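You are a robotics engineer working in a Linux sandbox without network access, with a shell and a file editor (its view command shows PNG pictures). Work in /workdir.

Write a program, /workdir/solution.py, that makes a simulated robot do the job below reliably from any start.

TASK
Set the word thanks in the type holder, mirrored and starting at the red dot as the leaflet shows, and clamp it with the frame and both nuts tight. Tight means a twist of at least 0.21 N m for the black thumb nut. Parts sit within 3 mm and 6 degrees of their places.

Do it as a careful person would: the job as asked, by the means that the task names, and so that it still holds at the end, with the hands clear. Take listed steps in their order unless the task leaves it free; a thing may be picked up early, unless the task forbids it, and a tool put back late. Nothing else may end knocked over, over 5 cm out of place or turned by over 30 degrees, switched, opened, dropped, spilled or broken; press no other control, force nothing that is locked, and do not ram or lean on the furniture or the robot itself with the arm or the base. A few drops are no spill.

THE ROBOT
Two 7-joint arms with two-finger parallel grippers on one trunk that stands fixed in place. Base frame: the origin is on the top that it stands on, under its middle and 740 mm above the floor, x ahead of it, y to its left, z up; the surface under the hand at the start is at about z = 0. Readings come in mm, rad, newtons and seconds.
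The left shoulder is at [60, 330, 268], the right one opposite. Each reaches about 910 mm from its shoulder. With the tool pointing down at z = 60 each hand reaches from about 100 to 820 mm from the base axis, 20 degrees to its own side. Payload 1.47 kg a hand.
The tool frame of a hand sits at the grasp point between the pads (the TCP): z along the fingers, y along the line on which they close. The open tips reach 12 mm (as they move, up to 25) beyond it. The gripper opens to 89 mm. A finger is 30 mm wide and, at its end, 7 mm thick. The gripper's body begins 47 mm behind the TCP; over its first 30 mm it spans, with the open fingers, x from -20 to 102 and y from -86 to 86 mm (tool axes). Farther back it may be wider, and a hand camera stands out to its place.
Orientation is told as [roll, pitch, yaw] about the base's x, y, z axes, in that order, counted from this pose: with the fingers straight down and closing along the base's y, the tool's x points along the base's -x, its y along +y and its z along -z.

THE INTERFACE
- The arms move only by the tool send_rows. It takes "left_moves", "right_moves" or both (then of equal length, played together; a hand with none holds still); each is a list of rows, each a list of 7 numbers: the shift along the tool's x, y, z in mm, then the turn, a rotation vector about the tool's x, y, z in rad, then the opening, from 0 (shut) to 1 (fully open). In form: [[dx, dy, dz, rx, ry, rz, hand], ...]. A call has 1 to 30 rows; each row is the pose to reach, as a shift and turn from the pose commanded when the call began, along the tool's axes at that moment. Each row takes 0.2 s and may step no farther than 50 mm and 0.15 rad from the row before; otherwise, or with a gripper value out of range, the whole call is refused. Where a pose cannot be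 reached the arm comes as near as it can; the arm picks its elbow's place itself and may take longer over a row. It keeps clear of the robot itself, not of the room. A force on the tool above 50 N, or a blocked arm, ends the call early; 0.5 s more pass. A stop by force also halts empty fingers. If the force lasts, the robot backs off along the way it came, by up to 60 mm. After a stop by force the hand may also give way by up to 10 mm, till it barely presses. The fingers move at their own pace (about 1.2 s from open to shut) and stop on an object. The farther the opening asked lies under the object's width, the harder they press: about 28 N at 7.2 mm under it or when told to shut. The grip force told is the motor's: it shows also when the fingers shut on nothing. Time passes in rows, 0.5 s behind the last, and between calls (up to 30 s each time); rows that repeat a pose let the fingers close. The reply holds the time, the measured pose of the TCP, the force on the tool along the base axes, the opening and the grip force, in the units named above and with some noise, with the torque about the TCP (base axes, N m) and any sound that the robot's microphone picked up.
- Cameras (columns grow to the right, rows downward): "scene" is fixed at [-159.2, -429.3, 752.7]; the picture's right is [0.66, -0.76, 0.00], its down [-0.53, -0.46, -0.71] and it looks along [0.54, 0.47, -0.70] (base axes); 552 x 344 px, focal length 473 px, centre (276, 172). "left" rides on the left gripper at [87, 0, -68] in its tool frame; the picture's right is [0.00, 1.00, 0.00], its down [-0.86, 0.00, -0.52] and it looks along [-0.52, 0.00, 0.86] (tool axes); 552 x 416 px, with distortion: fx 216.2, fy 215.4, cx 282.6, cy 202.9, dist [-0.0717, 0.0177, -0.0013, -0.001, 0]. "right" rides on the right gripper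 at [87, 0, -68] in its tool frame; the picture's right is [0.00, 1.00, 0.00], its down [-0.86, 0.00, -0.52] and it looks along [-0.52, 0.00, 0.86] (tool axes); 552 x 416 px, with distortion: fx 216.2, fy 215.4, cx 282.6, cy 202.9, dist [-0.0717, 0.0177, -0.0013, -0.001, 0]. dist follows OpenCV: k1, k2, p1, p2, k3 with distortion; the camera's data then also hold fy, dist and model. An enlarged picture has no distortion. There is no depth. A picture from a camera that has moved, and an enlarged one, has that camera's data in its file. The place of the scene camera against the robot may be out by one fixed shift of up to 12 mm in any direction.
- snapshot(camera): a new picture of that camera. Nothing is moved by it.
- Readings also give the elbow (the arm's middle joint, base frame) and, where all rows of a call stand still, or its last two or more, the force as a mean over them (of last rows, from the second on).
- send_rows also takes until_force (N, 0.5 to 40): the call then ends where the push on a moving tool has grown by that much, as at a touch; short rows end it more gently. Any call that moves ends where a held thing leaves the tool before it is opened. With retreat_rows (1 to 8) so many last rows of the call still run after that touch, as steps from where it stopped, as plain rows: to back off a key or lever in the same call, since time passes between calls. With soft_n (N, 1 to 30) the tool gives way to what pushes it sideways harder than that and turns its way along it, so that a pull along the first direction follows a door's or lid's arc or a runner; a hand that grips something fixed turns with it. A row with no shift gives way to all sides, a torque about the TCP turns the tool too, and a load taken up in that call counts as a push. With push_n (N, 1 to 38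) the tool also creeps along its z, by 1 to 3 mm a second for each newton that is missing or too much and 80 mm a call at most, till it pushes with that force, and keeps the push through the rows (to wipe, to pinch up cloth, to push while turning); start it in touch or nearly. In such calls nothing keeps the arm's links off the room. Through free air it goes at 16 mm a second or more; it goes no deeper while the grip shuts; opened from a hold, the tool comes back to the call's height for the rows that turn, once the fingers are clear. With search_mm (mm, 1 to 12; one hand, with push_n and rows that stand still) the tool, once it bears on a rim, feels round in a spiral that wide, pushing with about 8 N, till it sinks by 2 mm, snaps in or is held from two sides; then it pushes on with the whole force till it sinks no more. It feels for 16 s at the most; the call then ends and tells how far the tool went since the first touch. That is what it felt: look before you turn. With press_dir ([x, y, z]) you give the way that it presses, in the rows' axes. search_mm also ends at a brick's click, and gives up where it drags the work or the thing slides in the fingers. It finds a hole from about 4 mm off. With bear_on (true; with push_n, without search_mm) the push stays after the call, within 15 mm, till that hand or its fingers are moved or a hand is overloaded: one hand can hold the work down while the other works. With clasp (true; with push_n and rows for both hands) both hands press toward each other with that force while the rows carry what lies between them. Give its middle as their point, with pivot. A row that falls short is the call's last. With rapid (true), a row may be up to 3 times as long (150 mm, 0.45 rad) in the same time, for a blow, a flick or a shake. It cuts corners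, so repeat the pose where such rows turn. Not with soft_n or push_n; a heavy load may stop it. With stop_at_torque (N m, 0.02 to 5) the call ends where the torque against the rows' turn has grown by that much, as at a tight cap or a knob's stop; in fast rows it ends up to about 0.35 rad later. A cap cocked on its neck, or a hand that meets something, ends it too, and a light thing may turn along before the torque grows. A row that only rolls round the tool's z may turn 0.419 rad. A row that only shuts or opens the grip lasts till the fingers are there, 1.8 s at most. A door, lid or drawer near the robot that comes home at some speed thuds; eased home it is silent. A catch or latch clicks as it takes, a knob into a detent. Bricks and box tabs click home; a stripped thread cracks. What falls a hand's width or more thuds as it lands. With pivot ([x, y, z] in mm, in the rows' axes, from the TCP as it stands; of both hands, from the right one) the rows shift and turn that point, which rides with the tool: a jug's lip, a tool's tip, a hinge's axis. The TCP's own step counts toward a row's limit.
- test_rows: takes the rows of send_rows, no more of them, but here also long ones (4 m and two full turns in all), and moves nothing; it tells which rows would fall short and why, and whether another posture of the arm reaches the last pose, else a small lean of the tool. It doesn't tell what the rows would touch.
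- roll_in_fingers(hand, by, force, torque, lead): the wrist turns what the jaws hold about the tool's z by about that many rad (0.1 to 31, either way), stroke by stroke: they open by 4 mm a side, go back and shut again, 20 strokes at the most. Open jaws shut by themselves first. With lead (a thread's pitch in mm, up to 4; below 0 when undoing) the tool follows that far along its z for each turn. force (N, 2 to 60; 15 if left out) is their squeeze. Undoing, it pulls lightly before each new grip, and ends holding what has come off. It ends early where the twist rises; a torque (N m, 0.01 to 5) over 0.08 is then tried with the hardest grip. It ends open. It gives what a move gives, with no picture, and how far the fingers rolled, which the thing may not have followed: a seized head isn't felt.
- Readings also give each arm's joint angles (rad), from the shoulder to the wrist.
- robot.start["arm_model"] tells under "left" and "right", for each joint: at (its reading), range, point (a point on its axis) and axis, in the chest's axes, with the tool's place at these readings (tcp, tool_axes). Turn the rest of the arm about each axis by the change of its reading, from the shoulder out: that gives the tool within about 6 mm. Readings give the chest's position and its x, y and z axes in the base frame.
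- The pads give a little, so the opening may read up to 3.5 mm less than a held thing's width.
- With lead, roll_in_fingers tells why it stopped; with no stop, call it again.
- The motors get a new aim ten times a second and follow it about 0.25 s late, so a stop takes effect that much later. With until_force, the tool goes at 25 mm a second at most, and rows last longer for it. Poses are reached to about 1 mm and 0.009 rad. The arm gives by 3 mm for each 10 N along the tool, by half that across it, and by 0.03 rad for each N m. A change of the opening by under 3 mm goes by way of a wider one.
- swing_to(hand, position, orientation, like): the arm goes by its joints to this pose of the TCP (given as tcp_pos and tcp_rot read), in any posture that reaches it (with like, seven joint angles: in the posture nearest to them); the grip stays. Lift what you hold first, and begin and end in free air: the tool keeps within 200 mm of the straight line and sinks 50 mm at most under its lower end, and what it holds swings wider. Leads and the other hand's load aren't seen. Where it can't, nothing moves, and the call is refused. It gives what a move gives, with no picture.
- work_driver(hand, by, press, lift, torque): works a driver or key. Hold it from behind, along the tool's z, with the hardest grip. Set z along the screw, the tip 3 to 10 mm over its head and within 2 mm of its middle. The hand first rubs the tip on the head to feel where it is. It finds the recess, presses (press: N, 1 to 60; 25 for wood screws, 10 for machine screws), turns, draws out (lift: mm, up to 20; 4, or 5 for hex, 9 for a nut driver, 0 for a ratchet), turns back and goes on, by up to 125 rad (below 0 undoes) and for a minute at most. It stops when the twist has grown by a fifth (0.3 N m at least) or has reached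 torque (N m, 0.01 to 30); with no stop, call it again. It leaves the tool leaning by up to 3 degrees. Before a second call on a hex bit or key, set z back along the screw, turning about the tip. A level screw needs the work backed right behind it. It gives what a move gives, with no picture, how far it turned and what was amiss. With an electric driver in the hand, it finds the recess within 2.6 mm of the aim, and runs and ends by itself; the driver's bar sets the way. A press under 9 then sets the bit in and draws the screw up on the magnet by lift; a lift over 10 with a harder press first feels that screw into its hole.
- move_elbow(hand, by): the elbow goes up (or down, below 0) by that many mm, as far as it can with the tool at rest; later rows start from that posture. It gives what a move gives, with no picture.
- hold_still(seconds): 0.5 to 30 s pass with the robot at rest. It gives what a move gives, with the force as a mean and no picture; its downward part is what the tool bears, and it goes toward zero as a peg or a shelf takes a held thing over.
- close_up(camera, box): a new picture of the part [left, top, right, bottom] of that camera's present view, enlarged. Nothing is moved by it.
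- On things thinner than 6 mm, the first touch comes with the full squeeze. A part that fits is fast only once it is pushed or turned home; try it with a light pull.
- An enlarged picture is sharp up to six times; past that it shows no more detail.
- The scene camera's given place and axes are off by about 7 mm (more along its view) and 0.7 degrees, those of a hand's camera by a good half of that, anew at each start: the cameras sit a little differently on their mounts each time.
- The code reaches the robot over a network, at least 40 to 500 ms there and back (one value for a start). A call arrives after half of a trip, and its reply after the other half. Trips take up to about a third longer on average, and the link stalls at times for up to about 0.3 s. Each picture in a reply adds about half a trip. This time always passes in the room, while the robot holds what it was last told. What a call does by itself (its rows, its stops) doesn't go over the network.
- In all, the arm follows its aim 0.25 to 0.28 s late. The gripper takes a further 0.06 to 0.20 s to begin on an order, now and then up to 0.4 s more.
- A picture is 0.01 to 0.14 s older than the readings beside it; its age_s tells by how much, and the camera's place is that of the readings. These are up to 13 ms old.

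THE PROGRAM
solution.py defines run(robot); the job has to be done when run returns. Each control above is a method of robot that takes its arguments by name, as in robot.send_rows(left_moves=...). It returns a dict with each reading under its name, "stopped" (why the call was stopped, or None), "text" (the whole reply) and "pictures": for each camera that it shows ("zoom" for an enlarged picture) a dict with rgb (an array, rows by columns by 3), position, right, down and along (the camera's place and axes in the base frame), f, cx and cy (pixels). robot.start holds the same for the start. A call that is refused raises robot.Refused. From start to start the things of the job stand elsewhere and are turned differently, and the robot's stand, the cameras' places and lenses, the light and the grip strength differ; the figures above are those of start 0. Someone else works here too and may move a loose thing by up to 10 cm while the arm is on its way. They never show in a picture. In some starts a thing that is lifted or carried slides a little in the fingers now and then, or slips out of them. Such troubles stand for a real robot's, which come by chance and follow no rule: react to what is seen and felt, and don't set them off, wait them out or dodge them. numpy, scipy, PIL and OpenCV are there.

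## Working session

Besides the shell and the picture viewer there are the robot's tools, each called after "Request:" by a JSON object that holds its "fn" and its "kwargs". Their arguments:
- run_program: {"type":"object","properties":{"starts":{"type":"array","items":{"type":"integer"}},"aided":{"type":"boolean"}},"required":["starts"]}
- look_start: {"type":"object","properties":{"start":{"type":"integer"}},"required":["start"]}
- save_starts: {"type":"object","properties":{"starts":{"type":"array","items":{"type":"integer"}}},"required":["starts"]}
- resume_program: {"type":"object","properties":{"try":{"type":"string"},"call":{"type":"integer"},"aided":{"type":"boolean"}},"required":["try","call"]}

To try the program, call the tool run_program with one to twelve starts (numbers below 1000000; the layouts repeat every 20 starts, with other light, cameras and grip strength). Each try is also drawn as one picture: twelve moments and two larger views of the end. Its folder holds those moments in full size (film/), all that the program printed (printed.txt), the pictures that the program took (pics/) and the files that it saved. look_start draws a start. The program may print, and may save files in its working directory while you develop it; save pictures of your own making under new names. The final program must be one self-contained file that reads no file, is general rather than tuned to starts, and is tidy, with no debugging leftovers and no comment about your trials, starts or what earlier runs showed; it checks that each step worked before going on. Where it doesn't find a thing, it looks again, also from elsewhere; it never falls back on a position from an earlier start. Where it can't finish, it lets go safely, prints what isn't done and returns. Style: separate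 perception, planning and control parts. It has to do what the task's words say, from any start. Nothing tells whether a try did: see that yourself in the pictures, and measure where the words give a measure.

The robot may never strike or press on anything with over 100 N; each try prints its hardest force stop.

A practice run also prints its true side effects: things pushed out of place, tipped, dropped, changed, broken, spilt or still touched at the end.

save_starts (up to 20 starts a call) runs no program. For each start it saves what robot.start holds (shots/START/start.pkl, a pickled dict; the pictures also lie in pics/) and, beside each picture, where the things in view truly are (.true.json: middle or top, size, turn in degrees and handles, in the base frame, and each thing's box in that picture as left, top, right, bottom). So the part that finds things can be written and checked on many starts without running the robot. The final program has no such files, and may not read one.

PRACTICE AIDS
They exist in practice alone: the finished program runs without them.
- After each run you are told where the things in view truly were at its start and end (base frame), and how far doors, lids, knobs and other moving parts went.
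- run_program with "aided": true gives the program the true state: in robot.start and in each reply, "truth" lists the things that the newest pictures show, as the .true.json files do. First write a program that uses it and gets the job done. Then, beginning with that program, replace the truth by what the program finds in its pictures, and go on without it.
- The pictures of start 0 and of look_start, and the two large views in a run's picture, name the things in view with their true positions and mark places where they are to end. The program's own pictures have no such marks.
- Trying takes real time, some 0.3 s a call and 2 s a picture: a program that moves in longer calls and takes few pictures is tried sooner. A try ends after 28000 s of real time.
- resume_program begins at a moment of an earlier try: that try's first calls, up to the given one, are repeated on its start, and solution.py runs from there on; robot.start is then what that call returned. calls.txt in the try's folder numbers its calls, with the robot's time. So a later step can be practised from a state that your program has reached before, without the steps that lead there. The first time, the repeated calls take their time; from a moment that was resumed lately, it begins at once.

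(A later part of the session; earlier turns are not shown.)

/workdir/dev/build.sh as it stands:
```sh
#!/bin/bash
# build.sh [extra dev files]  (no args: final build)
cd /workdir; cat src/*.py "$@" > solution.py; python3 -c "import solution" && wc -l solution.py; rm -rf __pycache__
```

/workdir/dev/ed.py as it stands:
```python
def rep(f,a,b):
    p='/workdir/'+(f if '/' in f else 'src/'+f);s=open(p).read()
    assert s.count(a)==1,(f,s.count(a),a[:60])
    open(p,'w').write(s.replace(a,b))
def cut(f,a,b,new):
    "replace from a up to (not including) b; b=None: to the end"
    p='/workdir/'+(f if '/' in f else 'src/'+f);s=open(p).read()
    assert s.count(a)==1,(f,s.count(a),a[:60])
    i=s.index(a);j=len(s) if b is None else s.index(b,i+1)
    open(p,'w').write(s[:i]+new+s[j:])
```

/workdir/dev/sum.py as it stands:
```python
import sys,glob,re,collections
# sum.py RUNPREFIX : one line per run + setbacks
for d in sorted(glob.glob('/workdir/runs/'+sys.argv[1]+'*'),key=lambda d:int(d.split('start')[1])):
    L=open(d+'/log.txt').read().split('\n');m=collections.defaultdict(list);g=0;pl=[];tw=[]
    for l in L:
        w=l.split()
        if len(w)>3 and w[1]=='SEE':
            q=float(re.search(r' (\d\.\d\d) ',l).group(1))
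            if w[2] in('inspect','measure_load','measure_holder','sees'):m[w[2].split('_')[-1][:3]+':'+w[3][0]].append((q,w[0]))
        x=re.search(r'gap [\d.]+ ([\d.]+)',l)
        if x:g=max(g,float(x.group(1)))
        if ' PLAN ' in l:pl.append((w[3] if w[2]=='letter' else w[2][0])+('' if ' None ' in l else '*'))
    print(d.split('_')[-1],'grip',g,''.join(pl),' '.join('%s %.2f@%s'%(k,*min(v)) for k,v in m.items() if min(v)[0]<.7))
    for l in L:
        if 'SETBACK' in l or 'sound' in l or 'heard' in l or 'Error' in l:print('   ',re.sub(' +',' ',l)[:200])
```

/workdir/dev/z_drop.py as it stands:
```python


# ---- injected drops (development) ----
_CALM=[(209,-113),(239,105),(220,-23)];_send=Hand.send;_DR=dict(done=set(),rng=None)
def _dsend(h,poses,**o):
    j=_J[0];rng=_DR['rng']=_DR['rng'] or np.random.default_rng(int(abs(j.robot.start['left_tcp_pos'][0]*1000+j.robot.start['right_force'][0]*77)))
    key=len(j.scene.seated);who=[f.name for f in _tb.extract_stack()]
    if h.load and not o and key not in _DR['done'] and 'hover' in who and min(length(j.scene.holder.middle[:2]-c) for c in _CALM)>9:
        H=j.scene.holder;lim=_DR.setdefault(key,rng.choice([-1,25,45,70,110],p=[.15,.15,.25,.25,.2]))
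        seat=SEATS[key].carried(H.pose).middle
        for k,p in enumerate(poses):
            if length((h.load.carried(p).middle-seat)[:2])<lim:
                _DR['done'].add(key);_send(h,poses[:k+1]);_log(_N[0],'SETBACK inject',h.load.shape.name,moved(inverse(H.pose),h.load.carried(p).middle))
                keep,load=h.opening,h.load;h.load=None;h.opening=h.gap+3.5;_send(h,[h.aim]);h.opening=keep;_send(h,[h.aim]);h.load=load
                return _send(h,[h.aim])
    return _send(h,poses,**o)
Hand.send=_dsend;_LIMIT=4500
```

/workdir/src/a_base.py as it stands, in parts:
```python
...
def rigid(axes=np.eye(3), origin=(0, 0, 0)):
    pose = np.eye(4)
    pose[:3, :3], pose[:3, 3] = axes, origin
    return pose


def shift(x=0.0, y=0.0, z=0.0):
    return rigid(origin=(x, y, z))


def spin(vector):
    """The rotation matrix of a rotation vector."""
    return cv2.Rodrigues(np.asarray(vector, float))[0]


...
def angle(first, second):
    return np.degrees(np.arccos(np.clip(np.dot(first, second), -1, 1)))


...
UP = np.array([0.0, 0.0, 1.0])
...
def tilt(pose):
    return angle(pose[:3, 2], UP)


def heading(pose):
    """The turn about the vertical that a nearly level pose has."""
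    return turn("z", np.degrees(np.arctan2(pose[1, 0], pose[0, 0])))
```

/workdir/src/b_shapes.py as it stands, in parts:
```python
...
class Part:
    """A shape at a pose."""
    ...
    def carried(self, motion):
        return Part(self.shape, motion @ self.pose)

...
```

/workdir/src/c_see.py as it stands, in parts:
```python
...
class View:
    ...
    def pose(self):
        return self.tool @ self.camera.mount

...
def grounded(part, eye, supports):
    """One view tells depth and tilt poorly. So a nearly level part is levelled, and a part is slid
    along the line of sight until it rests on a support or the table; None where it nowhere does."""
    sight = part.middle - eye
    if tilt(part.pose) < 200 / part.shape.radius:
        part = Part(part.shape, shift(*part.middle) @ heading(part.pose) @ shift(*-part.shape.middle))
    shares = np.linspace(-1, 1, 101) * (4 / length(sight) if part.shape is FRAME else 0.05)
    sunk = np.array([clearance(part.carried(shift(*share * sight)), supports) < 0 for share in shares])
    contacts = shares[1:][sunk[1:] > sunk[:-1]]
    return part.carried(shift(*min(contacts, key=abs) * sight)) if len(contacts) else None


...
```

```bash
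cd /workdir; python3 dev/sum.py 031; grep -h "PLAN\|TRUTH\|drag" runs/031_start98/log.txt | sed 's/  */ /g' | cut -c1-200; tail -1 runs/031_start98/log.txt
```

```text
start53 grip 28.9 THANK*KS*S*Sfnn see:l 0.00@178 hol:h 0.62@499
    178 SETBACK the letter K is no longer where it was
start98 grip 28.5 TH*HHA*AN*N*NK*KSK*S*S*S*S*S*S*S*S*S*S*Sfnn ins:l 0.05@441 see:l 0.65@321 hol:h 0.54@725
    110 SETBACK the letter H has slipped out of the fingers
    111 SETBACK the left hand's move ended early (stopped in row 1 (left hand): the held thing left the tool; the commanded pose is now the measured one)
    268 SETBACK no free way for the left hand
    714 SETBACK the frame has slipped out of the fingers
1 TRUTH black thumb nut [ 313. -244. 15.] yaw 108.0 tilt 0
38 PLAN letter T [289.9 183.6 24.7] left cost 0.59 w 22.0 weak 0.00 tooltilt 0 None cpu 1.0
67 TRUTH letter t type [222. 29. 37.] yaw 87.0 tilt 0
70 PLAN letter H [ 175.9 -216.3 25.1] left cost 1.48 w 22.0 weak 0.35 tooltilt 15 (array([359.6, 190.9, 8. ]), 0) cpu 4.1
94 TRUTH letter h type [359. 190. 25.] yaw -90.0 tilt 0
97 PLAN letter H [359.2 191.4 24.6] left cost 0.38 w 22.0 weak 0.00 tooltilt 0 None cpu 0.4
110 TRUTH letter h type [338. 147. 25.] yaw -84.0 tilt 0
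134 PLAN letter H [337.8 147.7 24.4] left cost 0.41 w 22.0 weak 0.00 tooltilt 0 None cpu 0.4
167 TRUTH letter h type [221. 9. 37.] yaw -93.0 tilt 0
170 PLAN letter A [181.8 211.2 24.4] right cost 1.67 w 22.0 weak 0.42 tooltilt 23 (array([ 359.7, -189.1, 8. ]), 0) cpu 4.2
203 TRUTH letter a type [ 360. -188. 25.] yaw -90.0 tilt 0
206 PLAN letter A [ 360. -188.5 25.2] right cost 0.40 w 22.0 weak 0.00 tooltilt 0 None cpu 0.3
238 TRUTH letter a type [220. -14. 37.] yaw 87.0 tilt 0
241 PLAN letter N [ 226.9 -342.5 16.7] left cost 2.88 w 21.0 weak 0.37 tooltilt 45 (array([359.6, 190.9, 8. ]), 0) cpu 4.3
277 TRUTH letter n type [ 220. -229. 25.] yaw 120.0 tilt 0
304 PLAN letter N [ 220.9 -228.9 25.2] right cost 1.80 w 21.0 weak 0.28 tooltilt 23 (array([ 359.7, -189.1, 8. ]), 0) cpu 5.1
333 TRUTH letter n type [ 359. -188. 25.] yaw -150.0 tilt 0
336 PLAN letter N [ 359.4 -188.7 25.1] left cost 0.90 w 22.0 weak 0.00 tooltilt 0 None cpu 0.5
372 TRUTH letter n type [219. -36. 37.] yaw -93.0 tilt 0
375 PLAN letter K [288. 284.2 24.3] right cost 1.96 w 22.0 weak 0.56 tooltilt 8 (array([ 359.7, -189.1, 8. ]), 0) cpu 5.4
403 TRUTH letter k type [ 360. -190. 25.] yaw -90.0 tilt 0
406 PLAN letter K [ 359.8 -189.3 25.2] right cost 0.45 w 22.0 weak 0.00 tooltilt 0 None cpu 0.3
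435 TRUTH letter k type [218. -56. 37.] yaw 87.0 tilt 0
438 PLAN letter S [285.2 266.8 36.6] right cost 0.87 w 22.0 weak 0.00 tooltilt 0 None cpu 0.6
441 PLAN letter K [ 97.4 233.4 11.4] left cost 4.63 w 0 weak 0.00 tooltilt 45 (array([105.8, 199.4, 10.5]), 87) cpu 9.6
455 PLAN letter S [ 96.2 234.1 8.2] right cost 4.48 w 35.2 weak 0.72 tooltilt 45 (array([ 345. , -197.6, 16.2]), 90) cpu 4.3
475 PLAN letter S [ 97.4 233.6 9.9] left cost 3.18 w 35.2 weak 0.78 tooltilt 36 (array([ 211.2, -243.8, 16.2]), 90) cpu 13.7
496 PLAN letter S [ 96.6 234.4 8.4] right cost 4.42 w 35.2 weak 0.72 tooltilt 45 (array([ 345. , -197.6, 16.2]), 90) cpu 4.0
513 PLAN letter S [ 97.3 233.8 9.8] left cost 3.21 w 35.2 weak 0.78 tooltilt 36 (array([ 211.2, -243.8, 16.2]), 90) cpu 13.6
530 PLAN letter S [ 96.6 234.3 8.6] right cost 4.28 w 35.2 weak 0.72 tooltilt 45 (array([ 345. , -197.6, 16.2]), 90) cpu 4.0
546 PLAN letter S [ 97.4 233.4 9.7] left cost 3.17 w 35.2 weak 0.78 tooltilt 38 (array([ 211.2, -243.8, 16.2]), 90) cpu 14.0
565 PLAN letter S [ 96.5 234.3 8.5] right cost 4.28 w 35.2 weak 0.72 tooltilt 45 (array([ 345. , -197.6, 16.2]), 90) cpu 4.0
581 PLAN letter S [ 97.3 233.5 9.6] left cost 3.52 w 35.2 weak 0.79 tooltilt 28 (array([334.4, 259.4, 16.2]), 90) cpu 5.3
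600 PLAN letter S [ 97.2 233.9 8.6] left cost 4.68 w 0 weak 0.00 tooltilt 45 (array([105.7, 199.5, 8.9]), 91) cpu 6.9
607 1376 set_gap<drag l [129.2 181.2 87.2] F [-0.3 0.5 -0.6] Tz 0.0 gap 0.1 20.2 
608 1378 move<drag l [104.7 224.9 46.1] F [ 0.2 0.3 -1.5] Tz 0.01 gap 0.1 20.5 
609 1382 feel<drag l [105.3 224.5 37.5] F [ 0. -0.4 0.9] Tz 0.0 gap 0.1 20.0 stopped in row 12 (left hand): touch
610 1385 press<drag l [ 97.7 184.3 37.2] F [-0.1 1.8 4. ] Tz -0.03 gap 0.1 20.4 
611 TRUTH letter s type [ 90. 196. 8.] yaw -163.0 tilt 90
611 1386 move<drag l [123.5 141.3 84.9] F [ 0. -0.1 0.3] Tz 0.03 gap 0.1 20.3 
613 PLAN letter S [ 90.4 196.3 8.2] left cost 3.50 w 22.0 weak 0.75 tooltilt 37 (array([ 219.7, -229.1, 8. ]), 0) cpu 1.9
657 TRUTH letter s type [ 219. -229. 25.] yaw 60.0 tilt 0
660 PLAN letter S [ 219.3 -229.2 25.2] left cost 1.76 w 22.0 weak 0.00 tooltilt 0 None cpu 0.5
698 TRUTH letter s type [217. -74. 37.] yaw -93.0 tilt 0
701 PLAN frame [356. -9.9 20.5] left cost 0.85 w 44.0 weak 0.30 tooltilt 0 None cpu 0.4
714 TRUTH blue clamp frame [219. -23. 35.] yaw -93.0 tilt 0
733 PLAN nut [ 313. -242.4 15.1] left cost 1.18 w 27.1 weak 0.00 tooltilt 0 None cpu 11.9
761 TRUTH black thumb nut [225. 77. 50.] yaw 164.0 tilt 0
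829 TRUTH black thumb nut [224. 77. 45.] yaw -78.0 tilt 0
857 PLAN nut [ 296.5 -152.3 15. ] left cost 1.19 w 27.1 weak 0.00 tooltilt 0 None cpu 10.6
877 TRUTH black thumb nut [ 215. -123. 50.] yaw 162.0 tilt 0
947 TRUTH black thumb nut [ 214. -123. 45.] yaw -77.0 tilt 0
END cpu 499.544615856
```

View /workdir/runs/031_start98/film.png

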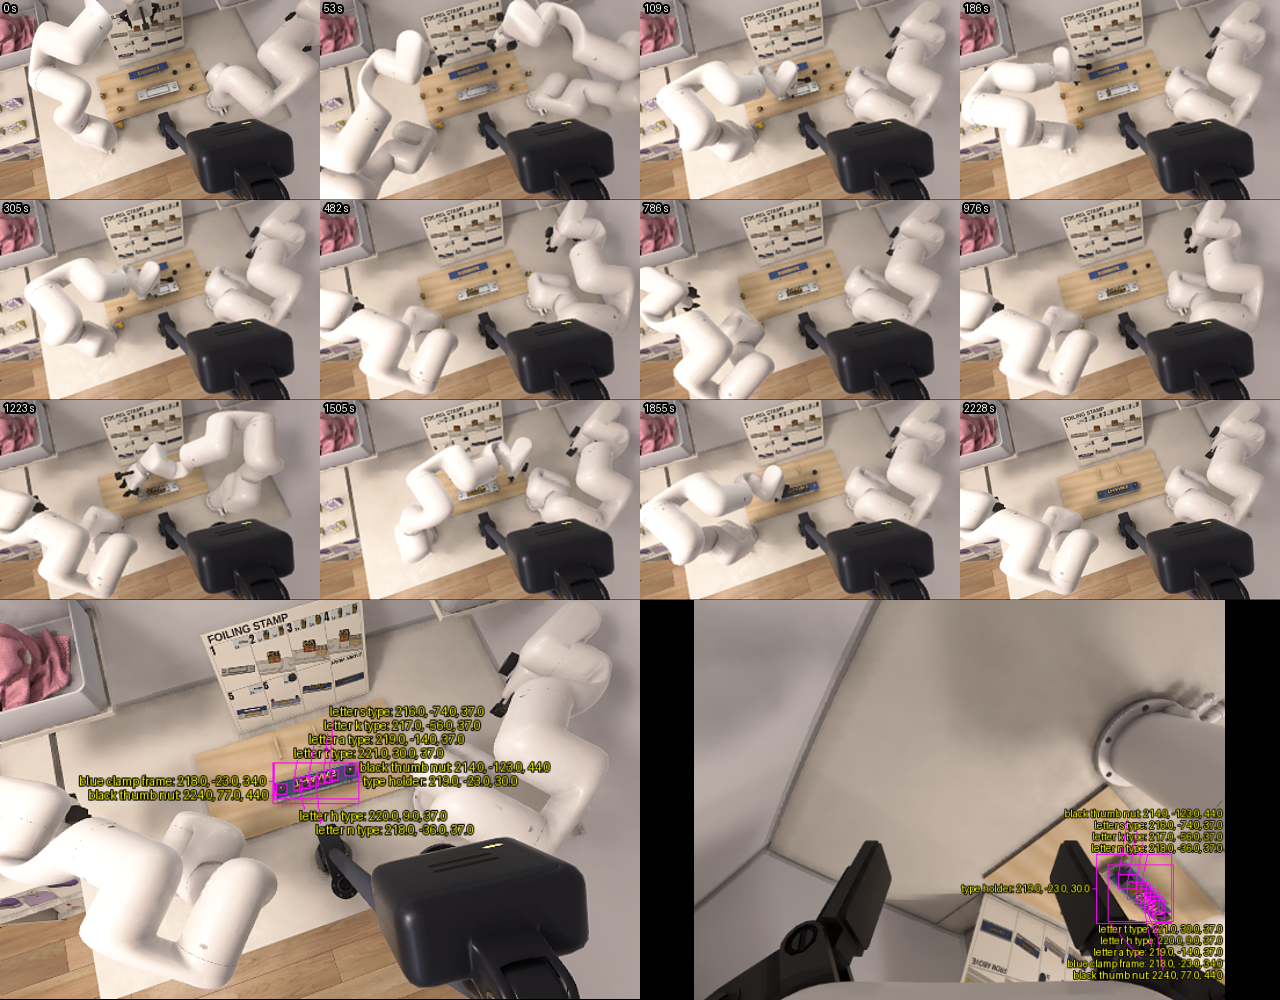

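```bash
cd /workdir; cat > /tmp/e.py <<'E'
exec(open('/workdir/dev/ed.py').read())
rep('c_see.py','''    if tilt(part.pose) < 200 / part.shape.radius:
        part = Part(part.shape, shift(*part.middle) @ heading(part.pose) @ shift(*-part.shape.middle))
''','''    steepest = max((sign * axis for axis in part.pose[:3, :3].T for sign in (1, -1)), key=itemgetter(2))
    if angle(steepest, UP) < 200 / part.shape.radius:
        part = part.carried(rigid(spin(np.cross(steepest, UP)), part.middle) @ shift(*-part.middle))
''')
E
python3 /tmp/e.py; grep -h "SEE inspect letter S" runs/031_start98/log.txt | sed 's/  */ /g' | cut -c1-170; cat dev/t_rec.py; python3 dev/t_rec.py 031_start98 455 475 496 513; dev/build.sh dev/z_debug.py dev/z_drop.py; cp -r src bak/src_031
```

```text
441 SEE inspect letter S 0.05 [273.2 281. 7.5 0. 0. 90.1] tilt 0.0 cpu 1.5
455 SEE inspect letter S 0.90 [ 112.5 239.2 8.2 117.9 18. -117.8] tilt 90.0 cpu 0.7 ('err', array([-0.8, 0.1, 0.2]))
475 SEE inspect letter S 0.84 [ 113.6 238.5 11.4 122.7 15.9 -112.3] tilt 94.8 cpu 0.7 ('err', array([ 0.4, -0.4, 1.9]))
496 SEE inspect letter S 0.85 [ 112.7 239.8 8.2 116.4 18.9 -117.6] tilt 89.4 cpu 0.7 ('err', array([-0.4, 0.4, 0.4]))
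513 SEE inspect letter S 0.85 [ 113.5 238.7 11. 122.1 16. -112.9] tilt 94.2 cpu 0.7 ('err', array([ 0.3, -0.2, 1.8]))
530 SEE inspect letter S 0.86 [ 112.6 239.9 8.3 115.9 19.2 -117.7] tilt 89.1 cpu 0.7 ('err', array([-0.4, 0.3, 0.6]))
546 SEE inspect letter S 0.86 [ 113.6 238.3 11.2 123.9 18.6 -112.8] tilt 95.3 cpu 0.7 ('err', array([ 0.4, -0.6, 1.7]))
565 SEE inspect letter S 0.86 [ 112.6 239.8 8.3 116.2 19. -117.6] tilt 89.3 cpu 0.7 ('err', array([-0.5, 0.3, 0.5]))
581 SEE inspect letter S 0.86 [ 113.5 238.5 10.7 121.7 16.1 -113.1] tilt 93.9 cpu 0.6 ('err', array([ 0.3, -0.5, 1.6]))
600 SEE inspect letter S 0.79 [ 113.5 238.7 8.9 119.6 17.4 -117.2] tilt 91.1 cpu 0.7 ('err', array([ 0.2, -0.1, 0.6]))
606 SEE inspect letter S 0.92 [ 113.4 239.5 8.2 117.7 18.2 -117.8] tilt 90.0 cpu 0.7 ('err', array([0.2, 0.4, 0.2]))
613 SEE inspect letter S 0.91 [ 106.6 201.4 8.2 117.7 18.1 -118. ] tilt 89.9 cpu 0.5 ('err', array([0.4, 0.3, 0.2]))
628 SEE inspect letter S 0.94 [ 107.9 201.2 8.2 117.7 18.1 -118. ] tilt 89.8 cpu 0.5 ('err', array([1.7, 0.1, 0.3]))
660 SEE inspect letter S 0.97 [ 219.3 -229.2 8.2 0. 0. 59.9] tilt 0.0 cpu 0.3 ('err', array([ 0.3, -0.2, 0.2]))
672 SEE inspect letter S 0.97 [ 219.5 -229.3 8.2 0. 0. 60. ] tilt 0.0 cpu 0.2 ('err', array([ 0.5, -0.3, 0.2]))
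from sim import *
def scene_for(run,holder=True):
    s=int(run.split('start')[1])%20;j=make(s);sc=j.scene;sc.loose=[];return j,sc
def rec(sc,v,prior,shapes=None,use_prior=True):
    if shapes:sc.unaccounted=lambda:shapes
    rounds=frame_guesses(prior) if prior.shape is FRAME else (g+[[prior]]*(use_prior and r==(tilt(prior.pose)>UPRIGHT)) for r,g in enumerate(small_guesses(prior.middle,v.eye,sc)))
    t=time.process_time();q,p=recognise(v,rounds,sc);return q,p,time.process_time()-t
if __name__=='__main__':
    run='/workdir/runs/'+sys.argv[1];V=views(run);S={e['n']:e for e in pickle.load(open(run+'/seen.pkl','rb'))};j,sc=scene_for(run);ims=[]
    for n in map(int,sys.argv[2:]):
        e=S[n];prior=Part(SH[e['name']],e['pose']);q,p,t=rec(sc,V[n],prior,[prior.shape],False)
        print(n,e['name'],'old %.2f'%e['q'],prior.middle,'%.0f'%tilt(prior.pose),'new %.2f'%q,p.middle,'%.0f'%tilt(p.pose),'%.1fs'%t);ims.append(draw(V[n],[p],'%d %.2f'%(n,q)))
    mont(ims,4,400)
455 letter S old 0.90 [ 96.25 234.08   8.2 ] 90 new 0.90 [ 96.22 234.1    8.2 ] 90 0.6s
475 letter S old 0.84 [ 97.43 233.59   9.94] 95 new 0.84 [ 97.36 233.93   8.15] 90 0.5s
496 letter S old 0.85 [ 96.6  234.35   8.43] 89 new 0.85 [ 96.5  234.8    8.17] 90 0.5s
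513 letter S old 0.85 [ 97.33 233.76   9.77] 94 new 0.85 [ 97.25 234.03   8.2 ] 90 0.5s
2174 solution.py
```

Request:
{"fn": "run_program", "kwargs": {"starts": [45,60,61,62,63,64,66,68,69,71,72,77], "aided": true}}

```text
start 45: the program ran to its end; ended at 1580 s after 757 calls; force stops 0; side effects: none; picture: runs/032_start45/film.png
truly, at the start (base frame, mm): type holder middle [209.0, -113.0, 28.0], turned -120.0 degrees; letter t type middle [385.0, 96.0, 25.0], turned 144.0 degrees; letter h type middle [339.0, -250.0, 25.0], turned -156.0 degrees; letter a type middle [294.0, 117.0, 25.0], turned -36.0 degrees; letter n type middle [251.0, -304.0, 25.0], turned 60.0 degrees; letter k type middle [360.0, 158.0, 25.0], turned 47.0 degrees; letter s type middle [414.0, 246.0, 17.0], turned -91.0 degrees; blue clamp frame middle [455.0, -110.0, 21.0], turned -90.0 degrees; black thumb nut middle [390.0, -255.0, 15.0], turned 106.0 degrees; black thumb nut middle [365.0, -347.0, 15.0], turned 81.0 degrees; leaflet middle [635.0, -125.0, 133.0], turned -91.0 degrees; type project board middle [370.0, -110.0, 9.0], turned -90.0 degrees
truly, at the end (base frame, mm): type holder middle [206.0, -112.0, 28.0], turned -120.0 degrees; letter t type middle [178.0, -158.0, 33.0], turned -120.0 degrees; letter h type middle [189.0, -140.0, 34.0], turned -120.0 degrees; letter a type middle [201.0, -120.0, 35.0], turned -120.0 degrees; letter n type middle [211.0, -101.0, 36.0], turned 60.0 degrees; letter k type middle [222.0, -83.0, 37.0], turned -120.0 degrees; letter s type middle [231.0, -68.0, 37.0], turned -120.0 degrees; blue clamp frame middle [205.0, -112.0, 33.0], turned -120.0 degrees; black thumb nut middle [155.0, -199.0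, 39.0], turned -126.0 degrees; black thumb nut middle [255.0, -26.0, 46.0], turned -36.0 degrees
Setback: the nut does not sit in the fingers as it should.
Setback: the nut has slipped out of the fingers.
The word is set and clamped.

start 60: the program ran to its end; ended at 2989 s after 1724 calls; force stops 0; side effects: none; picture: runs/032_start60/film.png
truly, at the start (base frame, mm): type holder middle [322.0, 4.0, 30.0], turned -88.0 degrees; letter t type middle [357.0, 155.0, 25.0], turned 7.0 degrees; letter h type middle [266.0, -173.0, 25.0], turned 129.0 degrees; letter a type middle [288.0, 214.0, 25.0], turned 137.0 degrees; letter n type middle [331.0, -203.0, 25.0], turned 18.0 degrees; letter k type middle [422.0, 245.0, 25.0], turned -11.0 degrees; letter s type middle [221.0, 236.0, 25.0], turned -110.0 degrees; blue clamp frame middle [447.0, 8.0, 21.0], turned -88.0 degrees; black thumb nut middle [398.0, -148.0, 15.0], turned 16.0 degrees; black thumb nut middle [408.0, -269.0, 15.0], turned -13.0 degrees; leaflet middle [639.0, -3.0, 133.0], turned -90.0 degrees; type project board middle [362.0, 5.0, 9.0], turned -88.0 degrees
truly, at the end (base frame, mm): type holder middle [322.0, 4.0, 30.0], turned -88.0 degrees; letter t type middle [323.0, -49.0, 37.0], turned -88.0 degrees; letter h type middle [323.0, -27.0, 37.0], turned 92.0 degrees; letter a type middle [322.0, -4.0, 37.0], turned -88.0 degrees; letter n type middle [322.0, 18.0, 37.0], turned 92.0 degrees; letter k type middle [321.0, 38.0, 37.0], turned -88.0 degrees; letter s type middle [427.0, 226.0, 23.0], turned -33.0 degrees; blue clamp frame middle [447.0, 8.0, 21.0], turned -88.0 degrees; black thumb nut middle [398.0, -148.0, 15.0], turned 16.0 degrees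; black thumb nut middle [408.0, -269.0, 15.0], turned -13.0 degrees
Setback: row 1 steps farther than a row can; nothing moved.
Setback: the letter H has slipped out of the fingers.
Setback: the letter H has slipped out of the fingers.
Setback: the letter A has slipped out of the fingers.
Setback: the letter N has slipped out of the fingers.
Setback: the letter N has slipped out of the fingers.
Setback: the letter K is no longer where it was.
Setback: the letter S has slipped out of the fingers.
Setback: the letter S could not be taken.
Setback: the letter S could not be taken.
Setback: the letter S could not be taken.
Not done: the letter S is not in its place; the frame is not in its place; the nut is not

start 61: the program ran to its end; ended at 1667 s after 800 calls; force stops 0; side effects: none; picture: runs/032_start61/film.png
truly, at the start (base frame, mm): type holder middle [286.0, -45.0, 30.0], turned 88.0 degrees; letter t type middle [419.0, 144.0, 25.0], turned -55.0 degrees; letter h type middle [327.0, -211.0, 25.0], turned 117.0 degrees; letter a type middle [282.0, 119.0, 25.0], turned 19.0 degrees; letter n type middle [228.0, -243.0, 25.0], turned 13.0 degrees; letter k type middle [381.0, 363.0, 17.0], turned -121.0 degrees; letter s type middle [231.0, 275.0, 25.0], turned 152.0 degrees; blue clamp frame middle [455.0, -10.0, 21.0], turned -90.0 degrees; black thumb nut middle [379.0, -88.0, 15.0], turned 99.0 degrees; black thumb nut middle [412.0, -230.0, 15.0], turned 166.0 degrees; leaflet middle [638.0, 77.0, 133.0], turned -92.0 degrees; type project board middle [370.0, -10.0, 9.0], turned -90.0 degrees
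truly, at the end (base frame, mm): type holder middle [286.0, -44.0, 30.0], turned 88.0 degrees; letter t type middle [287.0, 9.0, 37.0], turned 88.0 degrees; letter h type middle [287.0, -12.0, 37.0], turned -92.0 degrees; letter a type middle [286.0, -36.0, 37.0], turned 88.0 degrees; letter n type middle [285.0, -57.0, 37.0], turned 88.0 degrees; letter k type middle [284.0, -78.0, 37.0], turned 88.0 degrees; letter s type middle [283.0, -95.0, 37.0], turned 88.0 degrees; blue clamp frame middle [343.0, -31.0, 11.0], turned -93.0 degrees; black thumb nut middle [379.0, -87.0, 15.0], turned 99.0 degrees; black thumb nut middle [412.0, -229.0, 15.0], turned 166.0 degrees
Setback: the letter A has slipped out of the fingers.
Setback: no hand can reach the seat of the letter A.
Setback: the letter N has slipped out of the fingers.
Setback: the letter S has slipped out of the fingers.
Setback: the frame has slipped out of the fingers.
Setback: no hand can reach the frame where it is.
Setback: no hand can reach the frame where it is.
Setback: no hand can reach the frame where it is.
Not done: the frame is not in its place; the nut is not in its place; the nut is not in it

start 62: the program ran to its end; ended at 425 s after 276 calls; force stops 0; side effects: none; picture: runs/032_start62/film.png
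truly, at the start (base frame, mm): type holder middle [345.0, -24.0, 30.0], turned -95.0 degrees; letter t type middle [409.0, 141.0, 25.0], turned -63.0 degrees; letter h type middle [256.0, -187.0, 25.0], turned 69.0 degrees; letter a type middle [260.0, 213.0, 25.0], turned -149.0 degrees; letter n type middle [233.0, -286.0, 25.0], turned 36.0 degrees; letter k type middle [392.0, 263.0, 25.0], turned 35.0 degrees; letter s type middle [353.0, 327.0, 17.0], turned 153.0 degrees; blue clamp frame middle [455.0, -10.0, 21.0], turned -90.0 degrees; black thumb nut middle [432.0, -195.0, 15.0], turned -155.0 degrees; black thumb nut middle [397.0, -320.0, 11.0], turned -2.0 degrees; leaflet middle [635.0, -10.0, 133.0], turned -90.0 degrees; type project board middle [370.0, -10.0, 9.0], turned -90.0 degrees
truly, at the end (base frame, mm): type holder middle [345.0, -24.0, 30.0], turned -95.0 degrees; letter t type middle [341.0, -76.0, 37.0], turned -95.0 degrees; letter h type middle [350.0, -76.0, 71.0], turned 82.0 degrees; letter a type middle [260.0, 213.0, 25.0], turned -149.0 degrees; letter n type middle [233.0, -286.0, 25.0], turned 36.0 degrees; letter k type middle [392.0, 263.0, 25.0], turned 35.0 degrees; letter s type middle [353.0, 327.0, 17.0], turned 153.0 degrees; blue clamp frame middle [455.0, -10.0, 21.0], turned -90.0 degrees; black thumb nut middle [432.0, -195.0, 15.0], turned -155.0 degrees; black thumb nut middle [397.0, -320.0, 11.0], turned -2.0 degrees
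Setback: the letter T has slipped out of the fingers.
Setback: the letter H is no longer where it was.
Setback: the letter H has slipped out of the fingers.
Setback: no hand can reach the seat of the letter T.
Setback: no hand can reach the seat of the letter T.
Setback: the left hand's move ended early (out of reach).
Not done: the letter T is not in its place; the letter H is not in its place; the letter A

start 63: the program ran to its end; ended at 1355 s after 616 calls; force stops 0; side effects: none; picture: runs/032_start63/film.png
truly, at the start (base frame, mm): type holder middle [230.0, -10.0, 30.0], turned -90.0 degrees; letter t type middle [281.0, 154.0, 25.0], turned -48.0 degrees; letter h type middle [254.0, -197.0, 25.0], turned -131.0 degrees; letter a type middle [136.0, 112.0, 25.0], turned -57.0 degrees; letter n type middle [206.0, -339.0, 11.0], turned -76.0 degrees; letter k type middle [287.0, 261.0, 25.0], turned 37.0 degrees; letter s type middle [193.0, 227.0, 25.0], turned -22.0 degrees; blue clamp frame middle [355.0, -10.0, 21.0], turned -90.0 degrees; black thumb nut middle [300.0, -195.0, 15.0], turned 90.0 degrees; black thumb nut middle [280.0, -387.0, 7.0], turned -124.0 degrees; leaflet middle [538.0, -53.0, 133.0], turned -89.0 degrees; type project board middle [270.0, -10.0, 9.0], turned -90.0 degrees
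truly, at the end (base frame, mm): type holder middle [230.0, -11.0, 30.0], turned -90.0 degrees; letter t type middle [230.0, -64.0, 37.0], turned -90.0 degrees; letter h type middle [230.0, -43.0, 37.0], turned -90.0 degrees; letter a type middle [229.0, -20.0, 37.0], turned -90.0 degrees; letter n type middle [239.0, 42.0, 45.0], turned -88.0 degrees; letter k type middle [287.0, 261.0, 25.0], turned 37.0 degrees; letter s type middle [193.0, 226.0, 25.0], turned -22.0 degrees; blue clamp frame middle [355.0, -10.0, 21.0], turned -90.0 degrees; black thumb nut middle [300.0, -195.0, 15.0], turned 90.0 degrees; black thumb nut middle [280.0, -387.0, 7.0], turned -124.0 degrees
Setback: the letter H has slipped out of the fingers.
Setback: the letter N has slipped out of the fingers.
Setback: the letter H has slipped out of the fingers.
Setback: the letter A has slipped out of the fingers.
Setback: the letter N has slipped out of the fingers.
Setback: no hand can reach the seat of the letter T.
Setback: the letter N is no longer where it was.
Setback: the fingers met something on their way.
Setback: the letter N has slipped out of the fingers.
Not done: the letter N is not in its place; the letter K is not in its place; the letter S

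start 64: the program ran to its end; ended at 2046 s after 1154 calls; force stops 0; side effects: none; picture: runs/032_start64/film.png
truly, at the start (base frame, mm): type holder middle [379.0, -22.0, 30.0], turned 93.0 degrees; letter t type middle [431.0, 133.0, 25.0], turned -53.0 degrees; letter h type middle [243.0, -215.0, 25.0], turned -27.0 degrees; letter a type middle [274.0, 74.0, 25.0], turned -103.0 degrees; letter n type middle [235.0, -275.0, 25.0], turned -114.0 degrees; letter k type middle [395.0, 186.0, 25.0], turned -30.0 degrees; letter s type middle [281.0, 239.0, 25.0], turned -132.0 degrees; blue clamp frame middle [459.0, -14.0, 21.0], turned -90.0 degrees; black thumb nut middle [433.0, -214.0, 15.0], turned 166.0 degrees; black thumb nut middle [416.0, -388.0, 7.0], turned 99.0 degrees; leaflet middle [641.0, -1.0, 133.0], turned -90.0 degrees; type project board middle [374.0, -15.0, 9.0], turned -90.0 degrees
truly, at the end (base frame, mm): type holder middle [379.0, -20.0, 30.0], turned 93.0 degrees; letter t type middle [376.0, 33.0, 37.0], turned 93.0 degrees; letter h type middle [377.0, 12.0, 37.0], turned -87.0 degrees; letter a type middle [378.0, -11.0, 37.0], turned 93.0 degrees; letter n type middle [379.0, -33.0, 37.0], turned -87.0 degrees; letter k type middle [380.0, -53.0, 37.0], turned 93.0 degrees; letter s type middle [381.0, -71.0, 37.0], turned -87.0 degrees; blue clamp frame middle [379.0, -19.0, 34.0], turned -86.0 degrees; black thumb nut middle [384.0, -119.0, 44.0], turned -123.0 degrees; black thumb nut middle [373.0, 80.0, 44.0], turned -152.0 degrees
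Setback: the letter T has slipped out of the fingers.
Setback: the letter A has slipped out of the fingers.
Setback: the letter N has slipped out of the fingers.
Setback: the letter K has slipped out of the fingers.
Setback: the letter S has slipped out of the fingers.
Setback: the frame has slipped out of the fingers.
Setback: the nut has slipped out of the fingers.
Setback: the nut is no longer where it was.
Setback: the nut has slipped out of the fingers.
Setback: the nut does not sit in its place.
The word is set and clamped.

start 66: the program ran to its end; ended at 2106 s after 1117 calls; force stops 0; side effects: none; picture: runs/032_start66/film.png
truly, at the start (base frame, mm): type holder middle [244.0, 63.0, 30.0], turned 105.0 degrees; letter t type middle [345.0, 127.0, 25.0], turned -102.0 degrees; letter h type middle [144.0, -124.0, 12.0], turned -9.0 degrees; letter a type middle [189.0, 241.0, 25.0], turned 134.0 degrees; letter n type middle [273.0, -252.0, 25.0], turned 76.0 degrees; letter k type middle [375.0, 299.0, 25.0], turned 38.0 degrees; letter s type middle [308.0, 311.0, 25.0], turned -174.0 degrees; blue clamp frame middle [405.0, 40.0, 21.0], turned -90.0 degrees; black thumb nut middle [350.0, -58.0, 15.0], turned 90.0 degrees; black thumb nut middle [338.0, -179.0, 15.0], turned 148.0 degrees; leaflet middle [585.0, 40.0, 133.0], turned -90.0 degrees; type project board middle [320.0, 40.0, 9.0], turned -90.0 degrees
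truly, at the end (base frame, mm): type holder middle [243.0, 65.0, 30.0], turned 105.0 degrees; letter t type middle [229.0, 116.0, 37.0], turned 105.0 degrees; letter h type middle [234.0, 95.0, 37.0], turned -75.0 degrees; letter a type middle [240.0, 73.0, 37.0], turned 105.0 degrees; letter n type middle [246.0, 52.0, 37.0], turned 105.0 degrees; letter k type middle [251.0, 32.0, 37.0], turned 105.0 degrees; letter s type middle [256.0, 15.0, 37.0], turned 105.0 degrees; blue clamp frame middle [243.0, 65.0, 34.0], turned -75.0 degrees; black thumb nut middle [269.0, -32.0, 44.0], turned 97.0 degrees; black thumb nut middle [217.0, 161.0, 44.0], turned -170.0 degrees
Setback: the letter T has slipped out of the fingers.
Setback: the letter H has slipped out of the fingers.
Setback: the letter H has slipped out of the fingers.
Setback: the letter H has slipped out of the fingers.
Setback: the letter A has slipped out of the fingers.
Setback: the letter A has slipped out of the fingers.
Setback: the letter A has slipped out of the fingers.
Setback: the letter N has slipped out of the fingers.
Setback: the letter K has slipped out of the fingers.
Setback: the nut has slipped out of the fingers.
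Setback: the nut has slipped out of the fingers.
The word is set and clamped.

start 68: the program ran to its end; ended at 985 s after 585 calls; force stops 0; side effects: none; picture: runs/032_start68/film.png
truly, at the start (base frame, mm): type holder middle [289.0, 126.0, 30.0], turned 117.0 degrees; letter t type middle [327.0, 288.0, 25.0], turned 19.0 degrees; letter h type middle [281.0, -37.0, 25.0], turned 86.0 degrees; letter a type middle [276.0, 291.0, 25.0], turned 28.0 degrees; letter n type middle [176.0, -251.0, 17.0], turned -105.0 degrees; letter k type middle [403.0, 332.0, 25.0], turned 81.0 degrees; letter s type middle [279.0, 375.0, 25.0], turned -157.0 degrees; blue clamp frame middle [453.0, 105.0, 21.0], turned -89.0 degrees; black thumb nut middle [405.0, -116.0, 15.0], turned 40.0 degrees; black thumb nut middle [337.0, -266.0, 7.0], turned -118.0 degrees; leaflet middle [640.0, 64.0, 133.0], turned -89.0 degrees; type project board middle [368.0, 104.0, 9.0], turned -89.0 degrees
truly, at the end (base frame, mm): type holder middle [289.0, 126.0, 30.0], turned 117.0 degrees; letter t type middle [265.0, 173.0, 37.0], turned 117.0 degrees; letter h type middle [275.0, 155.0, 37.0], turned 117.0 degrees; letter a type middle [286.0, 134.0, 37.0], turned 116.0 degrees; letter n type middle [296.0, 114.0, 37.0], turned -64.0 degrees; letter k type middle [435.0, 365.0, 23.0], turned -132.0 degrees; letter s type middle [279.0, 375.0, 25.0], turned -157.0 degrees; blue clamp frame middle [453.0, 105.0, 21.0], turned -89.0 degrees; black thumb nut middle [405.0, -116.0, 15.0], turned 40.0 degrees; black thumb nut middle [337.0, -266.0, 7.0], turned -118.0 degrees
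Setback: the letter H has slipped out of the fingers.
Setback: the letter A has slipped out of the fingers.
Setback: the letter N is no longer where it was.
Setback: the letter N has slipped out of the fingers.
Setback: the letter K has slipped out of the fingers.
Setback: the letter K is no longer where it was.
Setback: the letter K is no longer where it was.
Setback: the letter K is no longer where it was.
Not done: the letter K is not in its place; the letter S is not in its place; the frame is

start 69: the program ran to its end; ended at 1706 s after 951 calls; force stops 0; side effects: none; picture: runs/032_start69/film.png
truly, at the start (base frame, mm): type holder middle [211.0, -2.0, 27.0], turned -93.0 degrees; letter t type middle [399.0, 126.0, 25.0], turned -73.0 degrees; letter h type middle [363.0, -256.0, 25.0], turned 162.0 degrees; letter a type middle [323.0, 202.0, 25.0], turned -104.0 degrees; letter n type middle [288.0, -289.0, 25.0], turned 170.0 degrees; letter k type middle [388.0, 262.0, 25.0], turned 31.0 degrees; letter s type middle [310.0, 287.0, 25.0], turned -74.0 degrees; blue clamp frame middle [455.0, -10.0, 21.0], turned -90.0 degrees; black thumb nut middle [381.0, -145.0, 15.0], turned -105.0 degrees; black thumb nut middle [422.0, -302.0, 15.0], turned -75.0 degrees; leaflet middle [635.0, 23.0, 133.0], turned -89.0 degrees; type project board middle [370.0, -10.0, 9.0], turned -90.0 degrees
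truly, at the end (base frame, mm): type holder middle [209.0, -3.0, 27.0], turned -92.0 degrees; letter t type middle [206.0, -56.0, 34.0], turned -92.0 degrees; letter h type middle [207.0, -35.0, 34.0], turned 88.0 degrees; letter a type middle [208.0, -11.0, 34.0], turned -92.0 degrees; letter n type middle [208.0, 10.0, 34.0], turned -92.0 degrees; letter k type middle [209.0, 31.0, 34.0], turned -92.0 degrees; letter s type middle [209.0, 49.0, 35.0], turned -92.0 degrees; blue clamp frame middle [277.0, 11.0, 11.0], turned -91.0 degrees; black thumb nut middle [382.0, -145.0, 15.0], turned -105.0 degrees; black thumb nut middle [423.0, -302.0, 15.0], turned -75.0 degrees
Setback: the letter H has slipped out of the fingers.
Setback: the letter A has slipped out of the fingers.
Setback: the letter K is no longer where it was.
Setback: the letter K has slipped out of the fingers.
Setback: the letter S has slipped out of the fingers.
Setback: the frame has slipped out of the fingers.
Setback: the fingers missed the frame.
Setback: the fingers missed the frame.
Setback: the fingers missed the frame.
Not done: the frame is not in its place; the nut is not in its place; the nut is not in it

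start 71: the program ran to its end; ended at 707 s after 417 calls; force stops 0; side effects: none; picture: runs/032_start71/film.png
truly, at the start (base frame, mm): type holder middle [263.0, -63.0, 30.0], turned -136.0 degrees; letter t type middle [349.0, 184.0, 25.0], turned -145.0 degrees; letter h type middle [273.0, -205.0, 25.0], turned -136.0 degrees; letter a type middle [255.0, 135.0, 25.0], turned -77.0 degrees; letter n type middle [222.0, -244.0, 25.0], turned -24.0 degrees; letter k type middle [356.0, 319.0, 17.0], turned 15.0 degrees; letter s type middle [236.0, 208.0, 25.0], turned 164.0 degrees; blue clamp frame middle [441.0, -14.0, 21.0], turned -91.0 degrees; black thumb nut middle [383.0, -198.0, 15.0], turned 89.0 degrees; black thumb nut middle [407.0, -272.0, 15.0], turned 89.0 degrees; leaflet middle [631.0, 70.0, 133.0], turned -90.0 degrees; type project board middle [356.0, -13.0, 9.0], turned -91.0 degrees
truly, at the end (base frame, mm): type holder middle [263.0, -64.0, 30.0], turned -136.0 degrees; letter t type middle [224.0, -100.0, 37.0], turned -136.0 degrees; letter h type middle [240.0, -84.0, 37.0], turned -136.0 degrees; letter a type middle [350.0, 149.0, 25.0], turned 0.0 degrees; letter k type middle [356.0, 319.0, 17.0], turned 15.0 degrees; letter s type middle [235.0, 208.0, 25.0], turned 164.0 degrees; blue clamp frame middle [440.0, -14.0, 21.0], turned -91.0 degrees; black thumb nut middle [383.0, -198.0, 15.0], turned 89.0 degrees; black thumb nut middle [407.0, -273.0, 15.0], turned 89.0 degrees; type project board middle [355.0, -13.0, 9.0], turned -91.0 degrees; leaflet middle [631.0, 70.0, 133.0], turned -90.0 degrees
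Setback: the letter T has slipped out of the fingers.
Setback: the letter H has slipped out of the fingers.
Setback: the letter A is no longer where it was.
Setback: the letter A has slipped out of the fingers.
Setback: the letter A has slipped out of the fingers.
Setback: the right hand's move ended early (out of reach).
Not done: the letter A is not in its place; the letter N is not in its place; the letter K

start 72: the program ran to its end; ended at 2017 s after 1059 calls; force stops 0; side effects: none; picture: runs/032_start72/film.png
truly, at the start (base frame, mm): type holder middle [215.0, 25.0, 28.0], turned -96.0 degrees; letter t type middle [372.0, 137.0, 25.0], turned -109.0 degrees; letter h type middle [331.0, -177.0, 25.0], turned -77.0 degrees; letter a type middle [261.0, 208.0, 25.0], turned -103.0 degrees; letter n type middle [218.0, -243.0, 22.0], turned 116.0 degrees; letter k type middle [395.0, 350.0, 17.0], turned 155.0 degrees; letter s type middle [275.0, 322.0, 17.0], turned -103.0 degrees; blue clamp frame middle [458.0, -17.0, 21.0], turned -89.0 degrees; black thumb nut middle [439.0, -190.0, 15.0], turned 14.0 degrees; black thumb nut middle [378.0, -278.0, 15.0], turned 105.0 degrees; type project board middle [373.0, -18.0, 9.0], turned -89.0 degrees; leaflet middle [635.0, -10.0, 133.0], turned -90.0 degrees
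truly, at the end (base frame, mm): type holder middle [210.0, 24.0, 27.0], turned -95.0 degrees; letter t type middle [205.0, -28.0, 34.0], turned -95.0 degrees; letter h type middle [206.0, -7.0, 34.0], turned 85.0 degrees; letter a type middle [208.0, 16.0, 34.0], turned -95.0 degrees; letter n type middle [210.0, 38.0, 35.0], turned 85.0 degrees; letter k type middle [211.0, 58.0, 35.0], turned -95.0 degrees; letter s type middle [213.0, 76.0, 35.0], turned 85.0 degrees; blue clamp frame middle [210.0, 25.0, 32.0], turned -95.0 degrees; black thumb nut middle [216.0, 124.0, 43.0], turned 79.0 degrees; black thumb nut middle [200.0, -75.0, 40.0], turned -130.0 degrees
Setback: the letter T has slipped out of the fingers.
Setback: the letter A has slipped out of the fingers.
Setback: the letter N has slipped out of the fingers.
Setback: the letter N has slipped out of the fingers.
Setback: the letter K has slipped out of the fingers.
Setback: the letter K is no longer where it was.
Setback: the letter K has slipped out of the fingers.
Setback: the letter S has slipped out of the fingers.
Setback: the letter S has slipped out of the fingers.
Setback: the frame has slipped out of the fingers.
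Setback: the nut has slipped out of the fingers.
The word is set and clamped.

start 77: the program ran to its end; ended at 1452 s after 905 calls; force stops 0; side effects: none; picture: runs/032_start77/film.png
truly, at the start (base frame, mm): type holder middle [187.0, -2.0, 30.0], turned 55.0 degrees; letter t type middle [329.0, 173.0, 25.0], turned 179.0 degrees; letter h type middle [252.0, -171.0, 25.0], turned 168.0 degrees; letter a type middle [269.0, 150.0, 25.0], turned 73.0 degrees; letter n type middle [195.0, -262.0, 25.0], turned 25.0 degrees; letter k type middle [308.0, 341.0, 17.0], turned -62.0 degrees; letter s type middle [292.0, 229.0, 25.0], turned -47.0 degrees; blue clamp frame middle [401.0, -18.0, 21.0], turned -91.0 degrees; black thumb nut middle [299.0, -242.0, 15.0], turned 174.0 degrees; black thumb nut middle [338.0, -293.0, 15.0], turned 40.0 degrees; leaflet middle [585.0, -10.0, 133.0], turned -90.0 degrees; type project board middle [316.0, -16.0, 9.0], turned -91.0 degrees
truly, at the end (base frame, mm): type holder middle [187.0, -2.0, 29.0], turned 55.0 degrees; letter t type middle [217.0, 42.0, 37.0], turned 55.0 degrees; letter h type middle [205.0, 24.0, 37.0], turned -125.0 degrees; letter a type middle [192.0, 5.0, 37.0], turned 55.0 degrees; letter n type middle [179.0, -13.0, 37.0], turned -125.0 degrees; letter k type middle [168.0, -29.0, 37.0], turned 55.0 degrees; letter s type middle [157.0, -44.0, 37.0], turned -125.0 degrees; blue clamp frame middle [257.0, -35.0, 11.0], turned -132.0 degrees; black thumb nut middle [299.0, -242.0, 15.0], turned 174.0 degrees; black thumb nut middle [338.0, -293.0, 15.0], turned 40.0 degrees
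Setback: the letter T has slipped out of the fingers.
Setback: the letter H has slipped out of the fingers.
Setback: the letter H has slipped out of the fingers.
Setback: the letter A has slipped out of the fingers.
Setback: the letter N has slipped out of the fingers.
Setback: the letter K has slipped out of the fingers.
Setback: the frame has slipped out of the fingers.
Setback: the fingers missed the frame.
Setback: the frame has slipped out of the fingers.
Setback: the letter S was not found.
Not done: the frame is not in its place; the nut is not in its place; the nut is not in it
```

```bash
cd /workdir; for s in 60 61 62 63 68 69 71 77; do echo "== $s"; grep -h "SETBACK\|Error" runs/032_start$s/log.txt | grep -v "has slipped\|held thing" | sed 's/  */ /g; s/SETBACK //' | cut -c1-110; done
```

```text
== 60
49 inject letter T [14. 15.9 49.6]
52 refused send_rows None 0 row 1 steps farther than a row can; nothing moved
133 inject letter H [112.9 -64.6 39.1]
247 inject letter A [ 0.9 -34.9 83.8]
386 inject letter N [42.7 15.9 83.9]
555 the letter K is no longer where it was
658 inject letter S [-0.6 36.1 82.7]
707 no free way for the left hand
707 no free way for the left hand
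1005 the letter S could not be taken
1391 the letter S could not be taken
1720 the letter S could not be taken
== 61
119 inject letter A [ 5. 35.3 84. ]
141 no hand can reach the seat of the letter A
244 inject letter N [-20.7 34.9 83.5]
461 inject letter S [ 24.3 -62. 50.4]
532 inject frame [ 9.1 -20.8 72.1]
544 the holder is no longer where it was
615 no hand can reach the frame where it is
728 no hand can reach the frame where it is
798 no hand can reach the frame where it is
== 62
57 inject letter T [-32.3 -58. 51. ]
123 the letter H is no longer where it was
162 inject letter H [50.5 6.9 80. ]
186 no hand can reach the seat of the letter T
245 no hand can reach the seat of the letter T
267 the left hand's move ended early (out of reach)
== 63
89 inject letter H [92.7 19. 85.1]
323 inject letter A [-59.7 -82.3 70.1]
429 no hand can reach the seat of the letter T
463 the letter N is no longer where it was
523 the fingers met something on their way
610 inject letter N [-51.9 9. 61.5]
== 68
79 inject letter H [-3.6 47.8 58.3]
175 inject letter A [ 24.5 -38.3 78.5]
270 the letter N is no longer where it was
345 inject letter N [ 20.9 -57. 51.3]
414 inject letter K [-24.1 -32.5 78.1]
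478 the letter K is no longer where it was
538 the letter K is no longer where it was
580 the letter K is no longer where it was
== 69
85 inject letter H [38.7 21.3 77.9]
189 inject letter A [-46.8 94.9 26.7]
278 the letter K is no longer where it was
309 inject letter K [-75.4 61.3 51.1]
373 inject letter S [-149.3 31.4 48.4]
437 inject frame [-17.3 64.2 66.1]
669 the fingers missed the frame
781 the fingers missed the frame
948 the fingers missed the frame
== 71
52 inject letter T [-31.9 -68.7 39. ]
116 inject letter H [74.3 92.7 39. ]
190 the letter A is no longer where it was
226 inject letter A [ -1.4 -21.9 83.5]
415 the right hand's move ended early (out of reach)
416 the right hand's move ended early (out of reach)
417 the right hand's move ended early (out of reach)
== 77
53 inject letter T [ 56.2 -42.5 50.6]
173 inject letter H [20.1 -9.7 80.6]
347 inject letter A [25.2 39.8 83.6]
529 inject letter N [ -24.5 -109.3 39.1]
606 inject letter K [-67.3 -61.7 50.9]
703 inject frame [ 11.6 -41.2 66.9]
732 the fingers missed the frame
901 the letter S was not found
```

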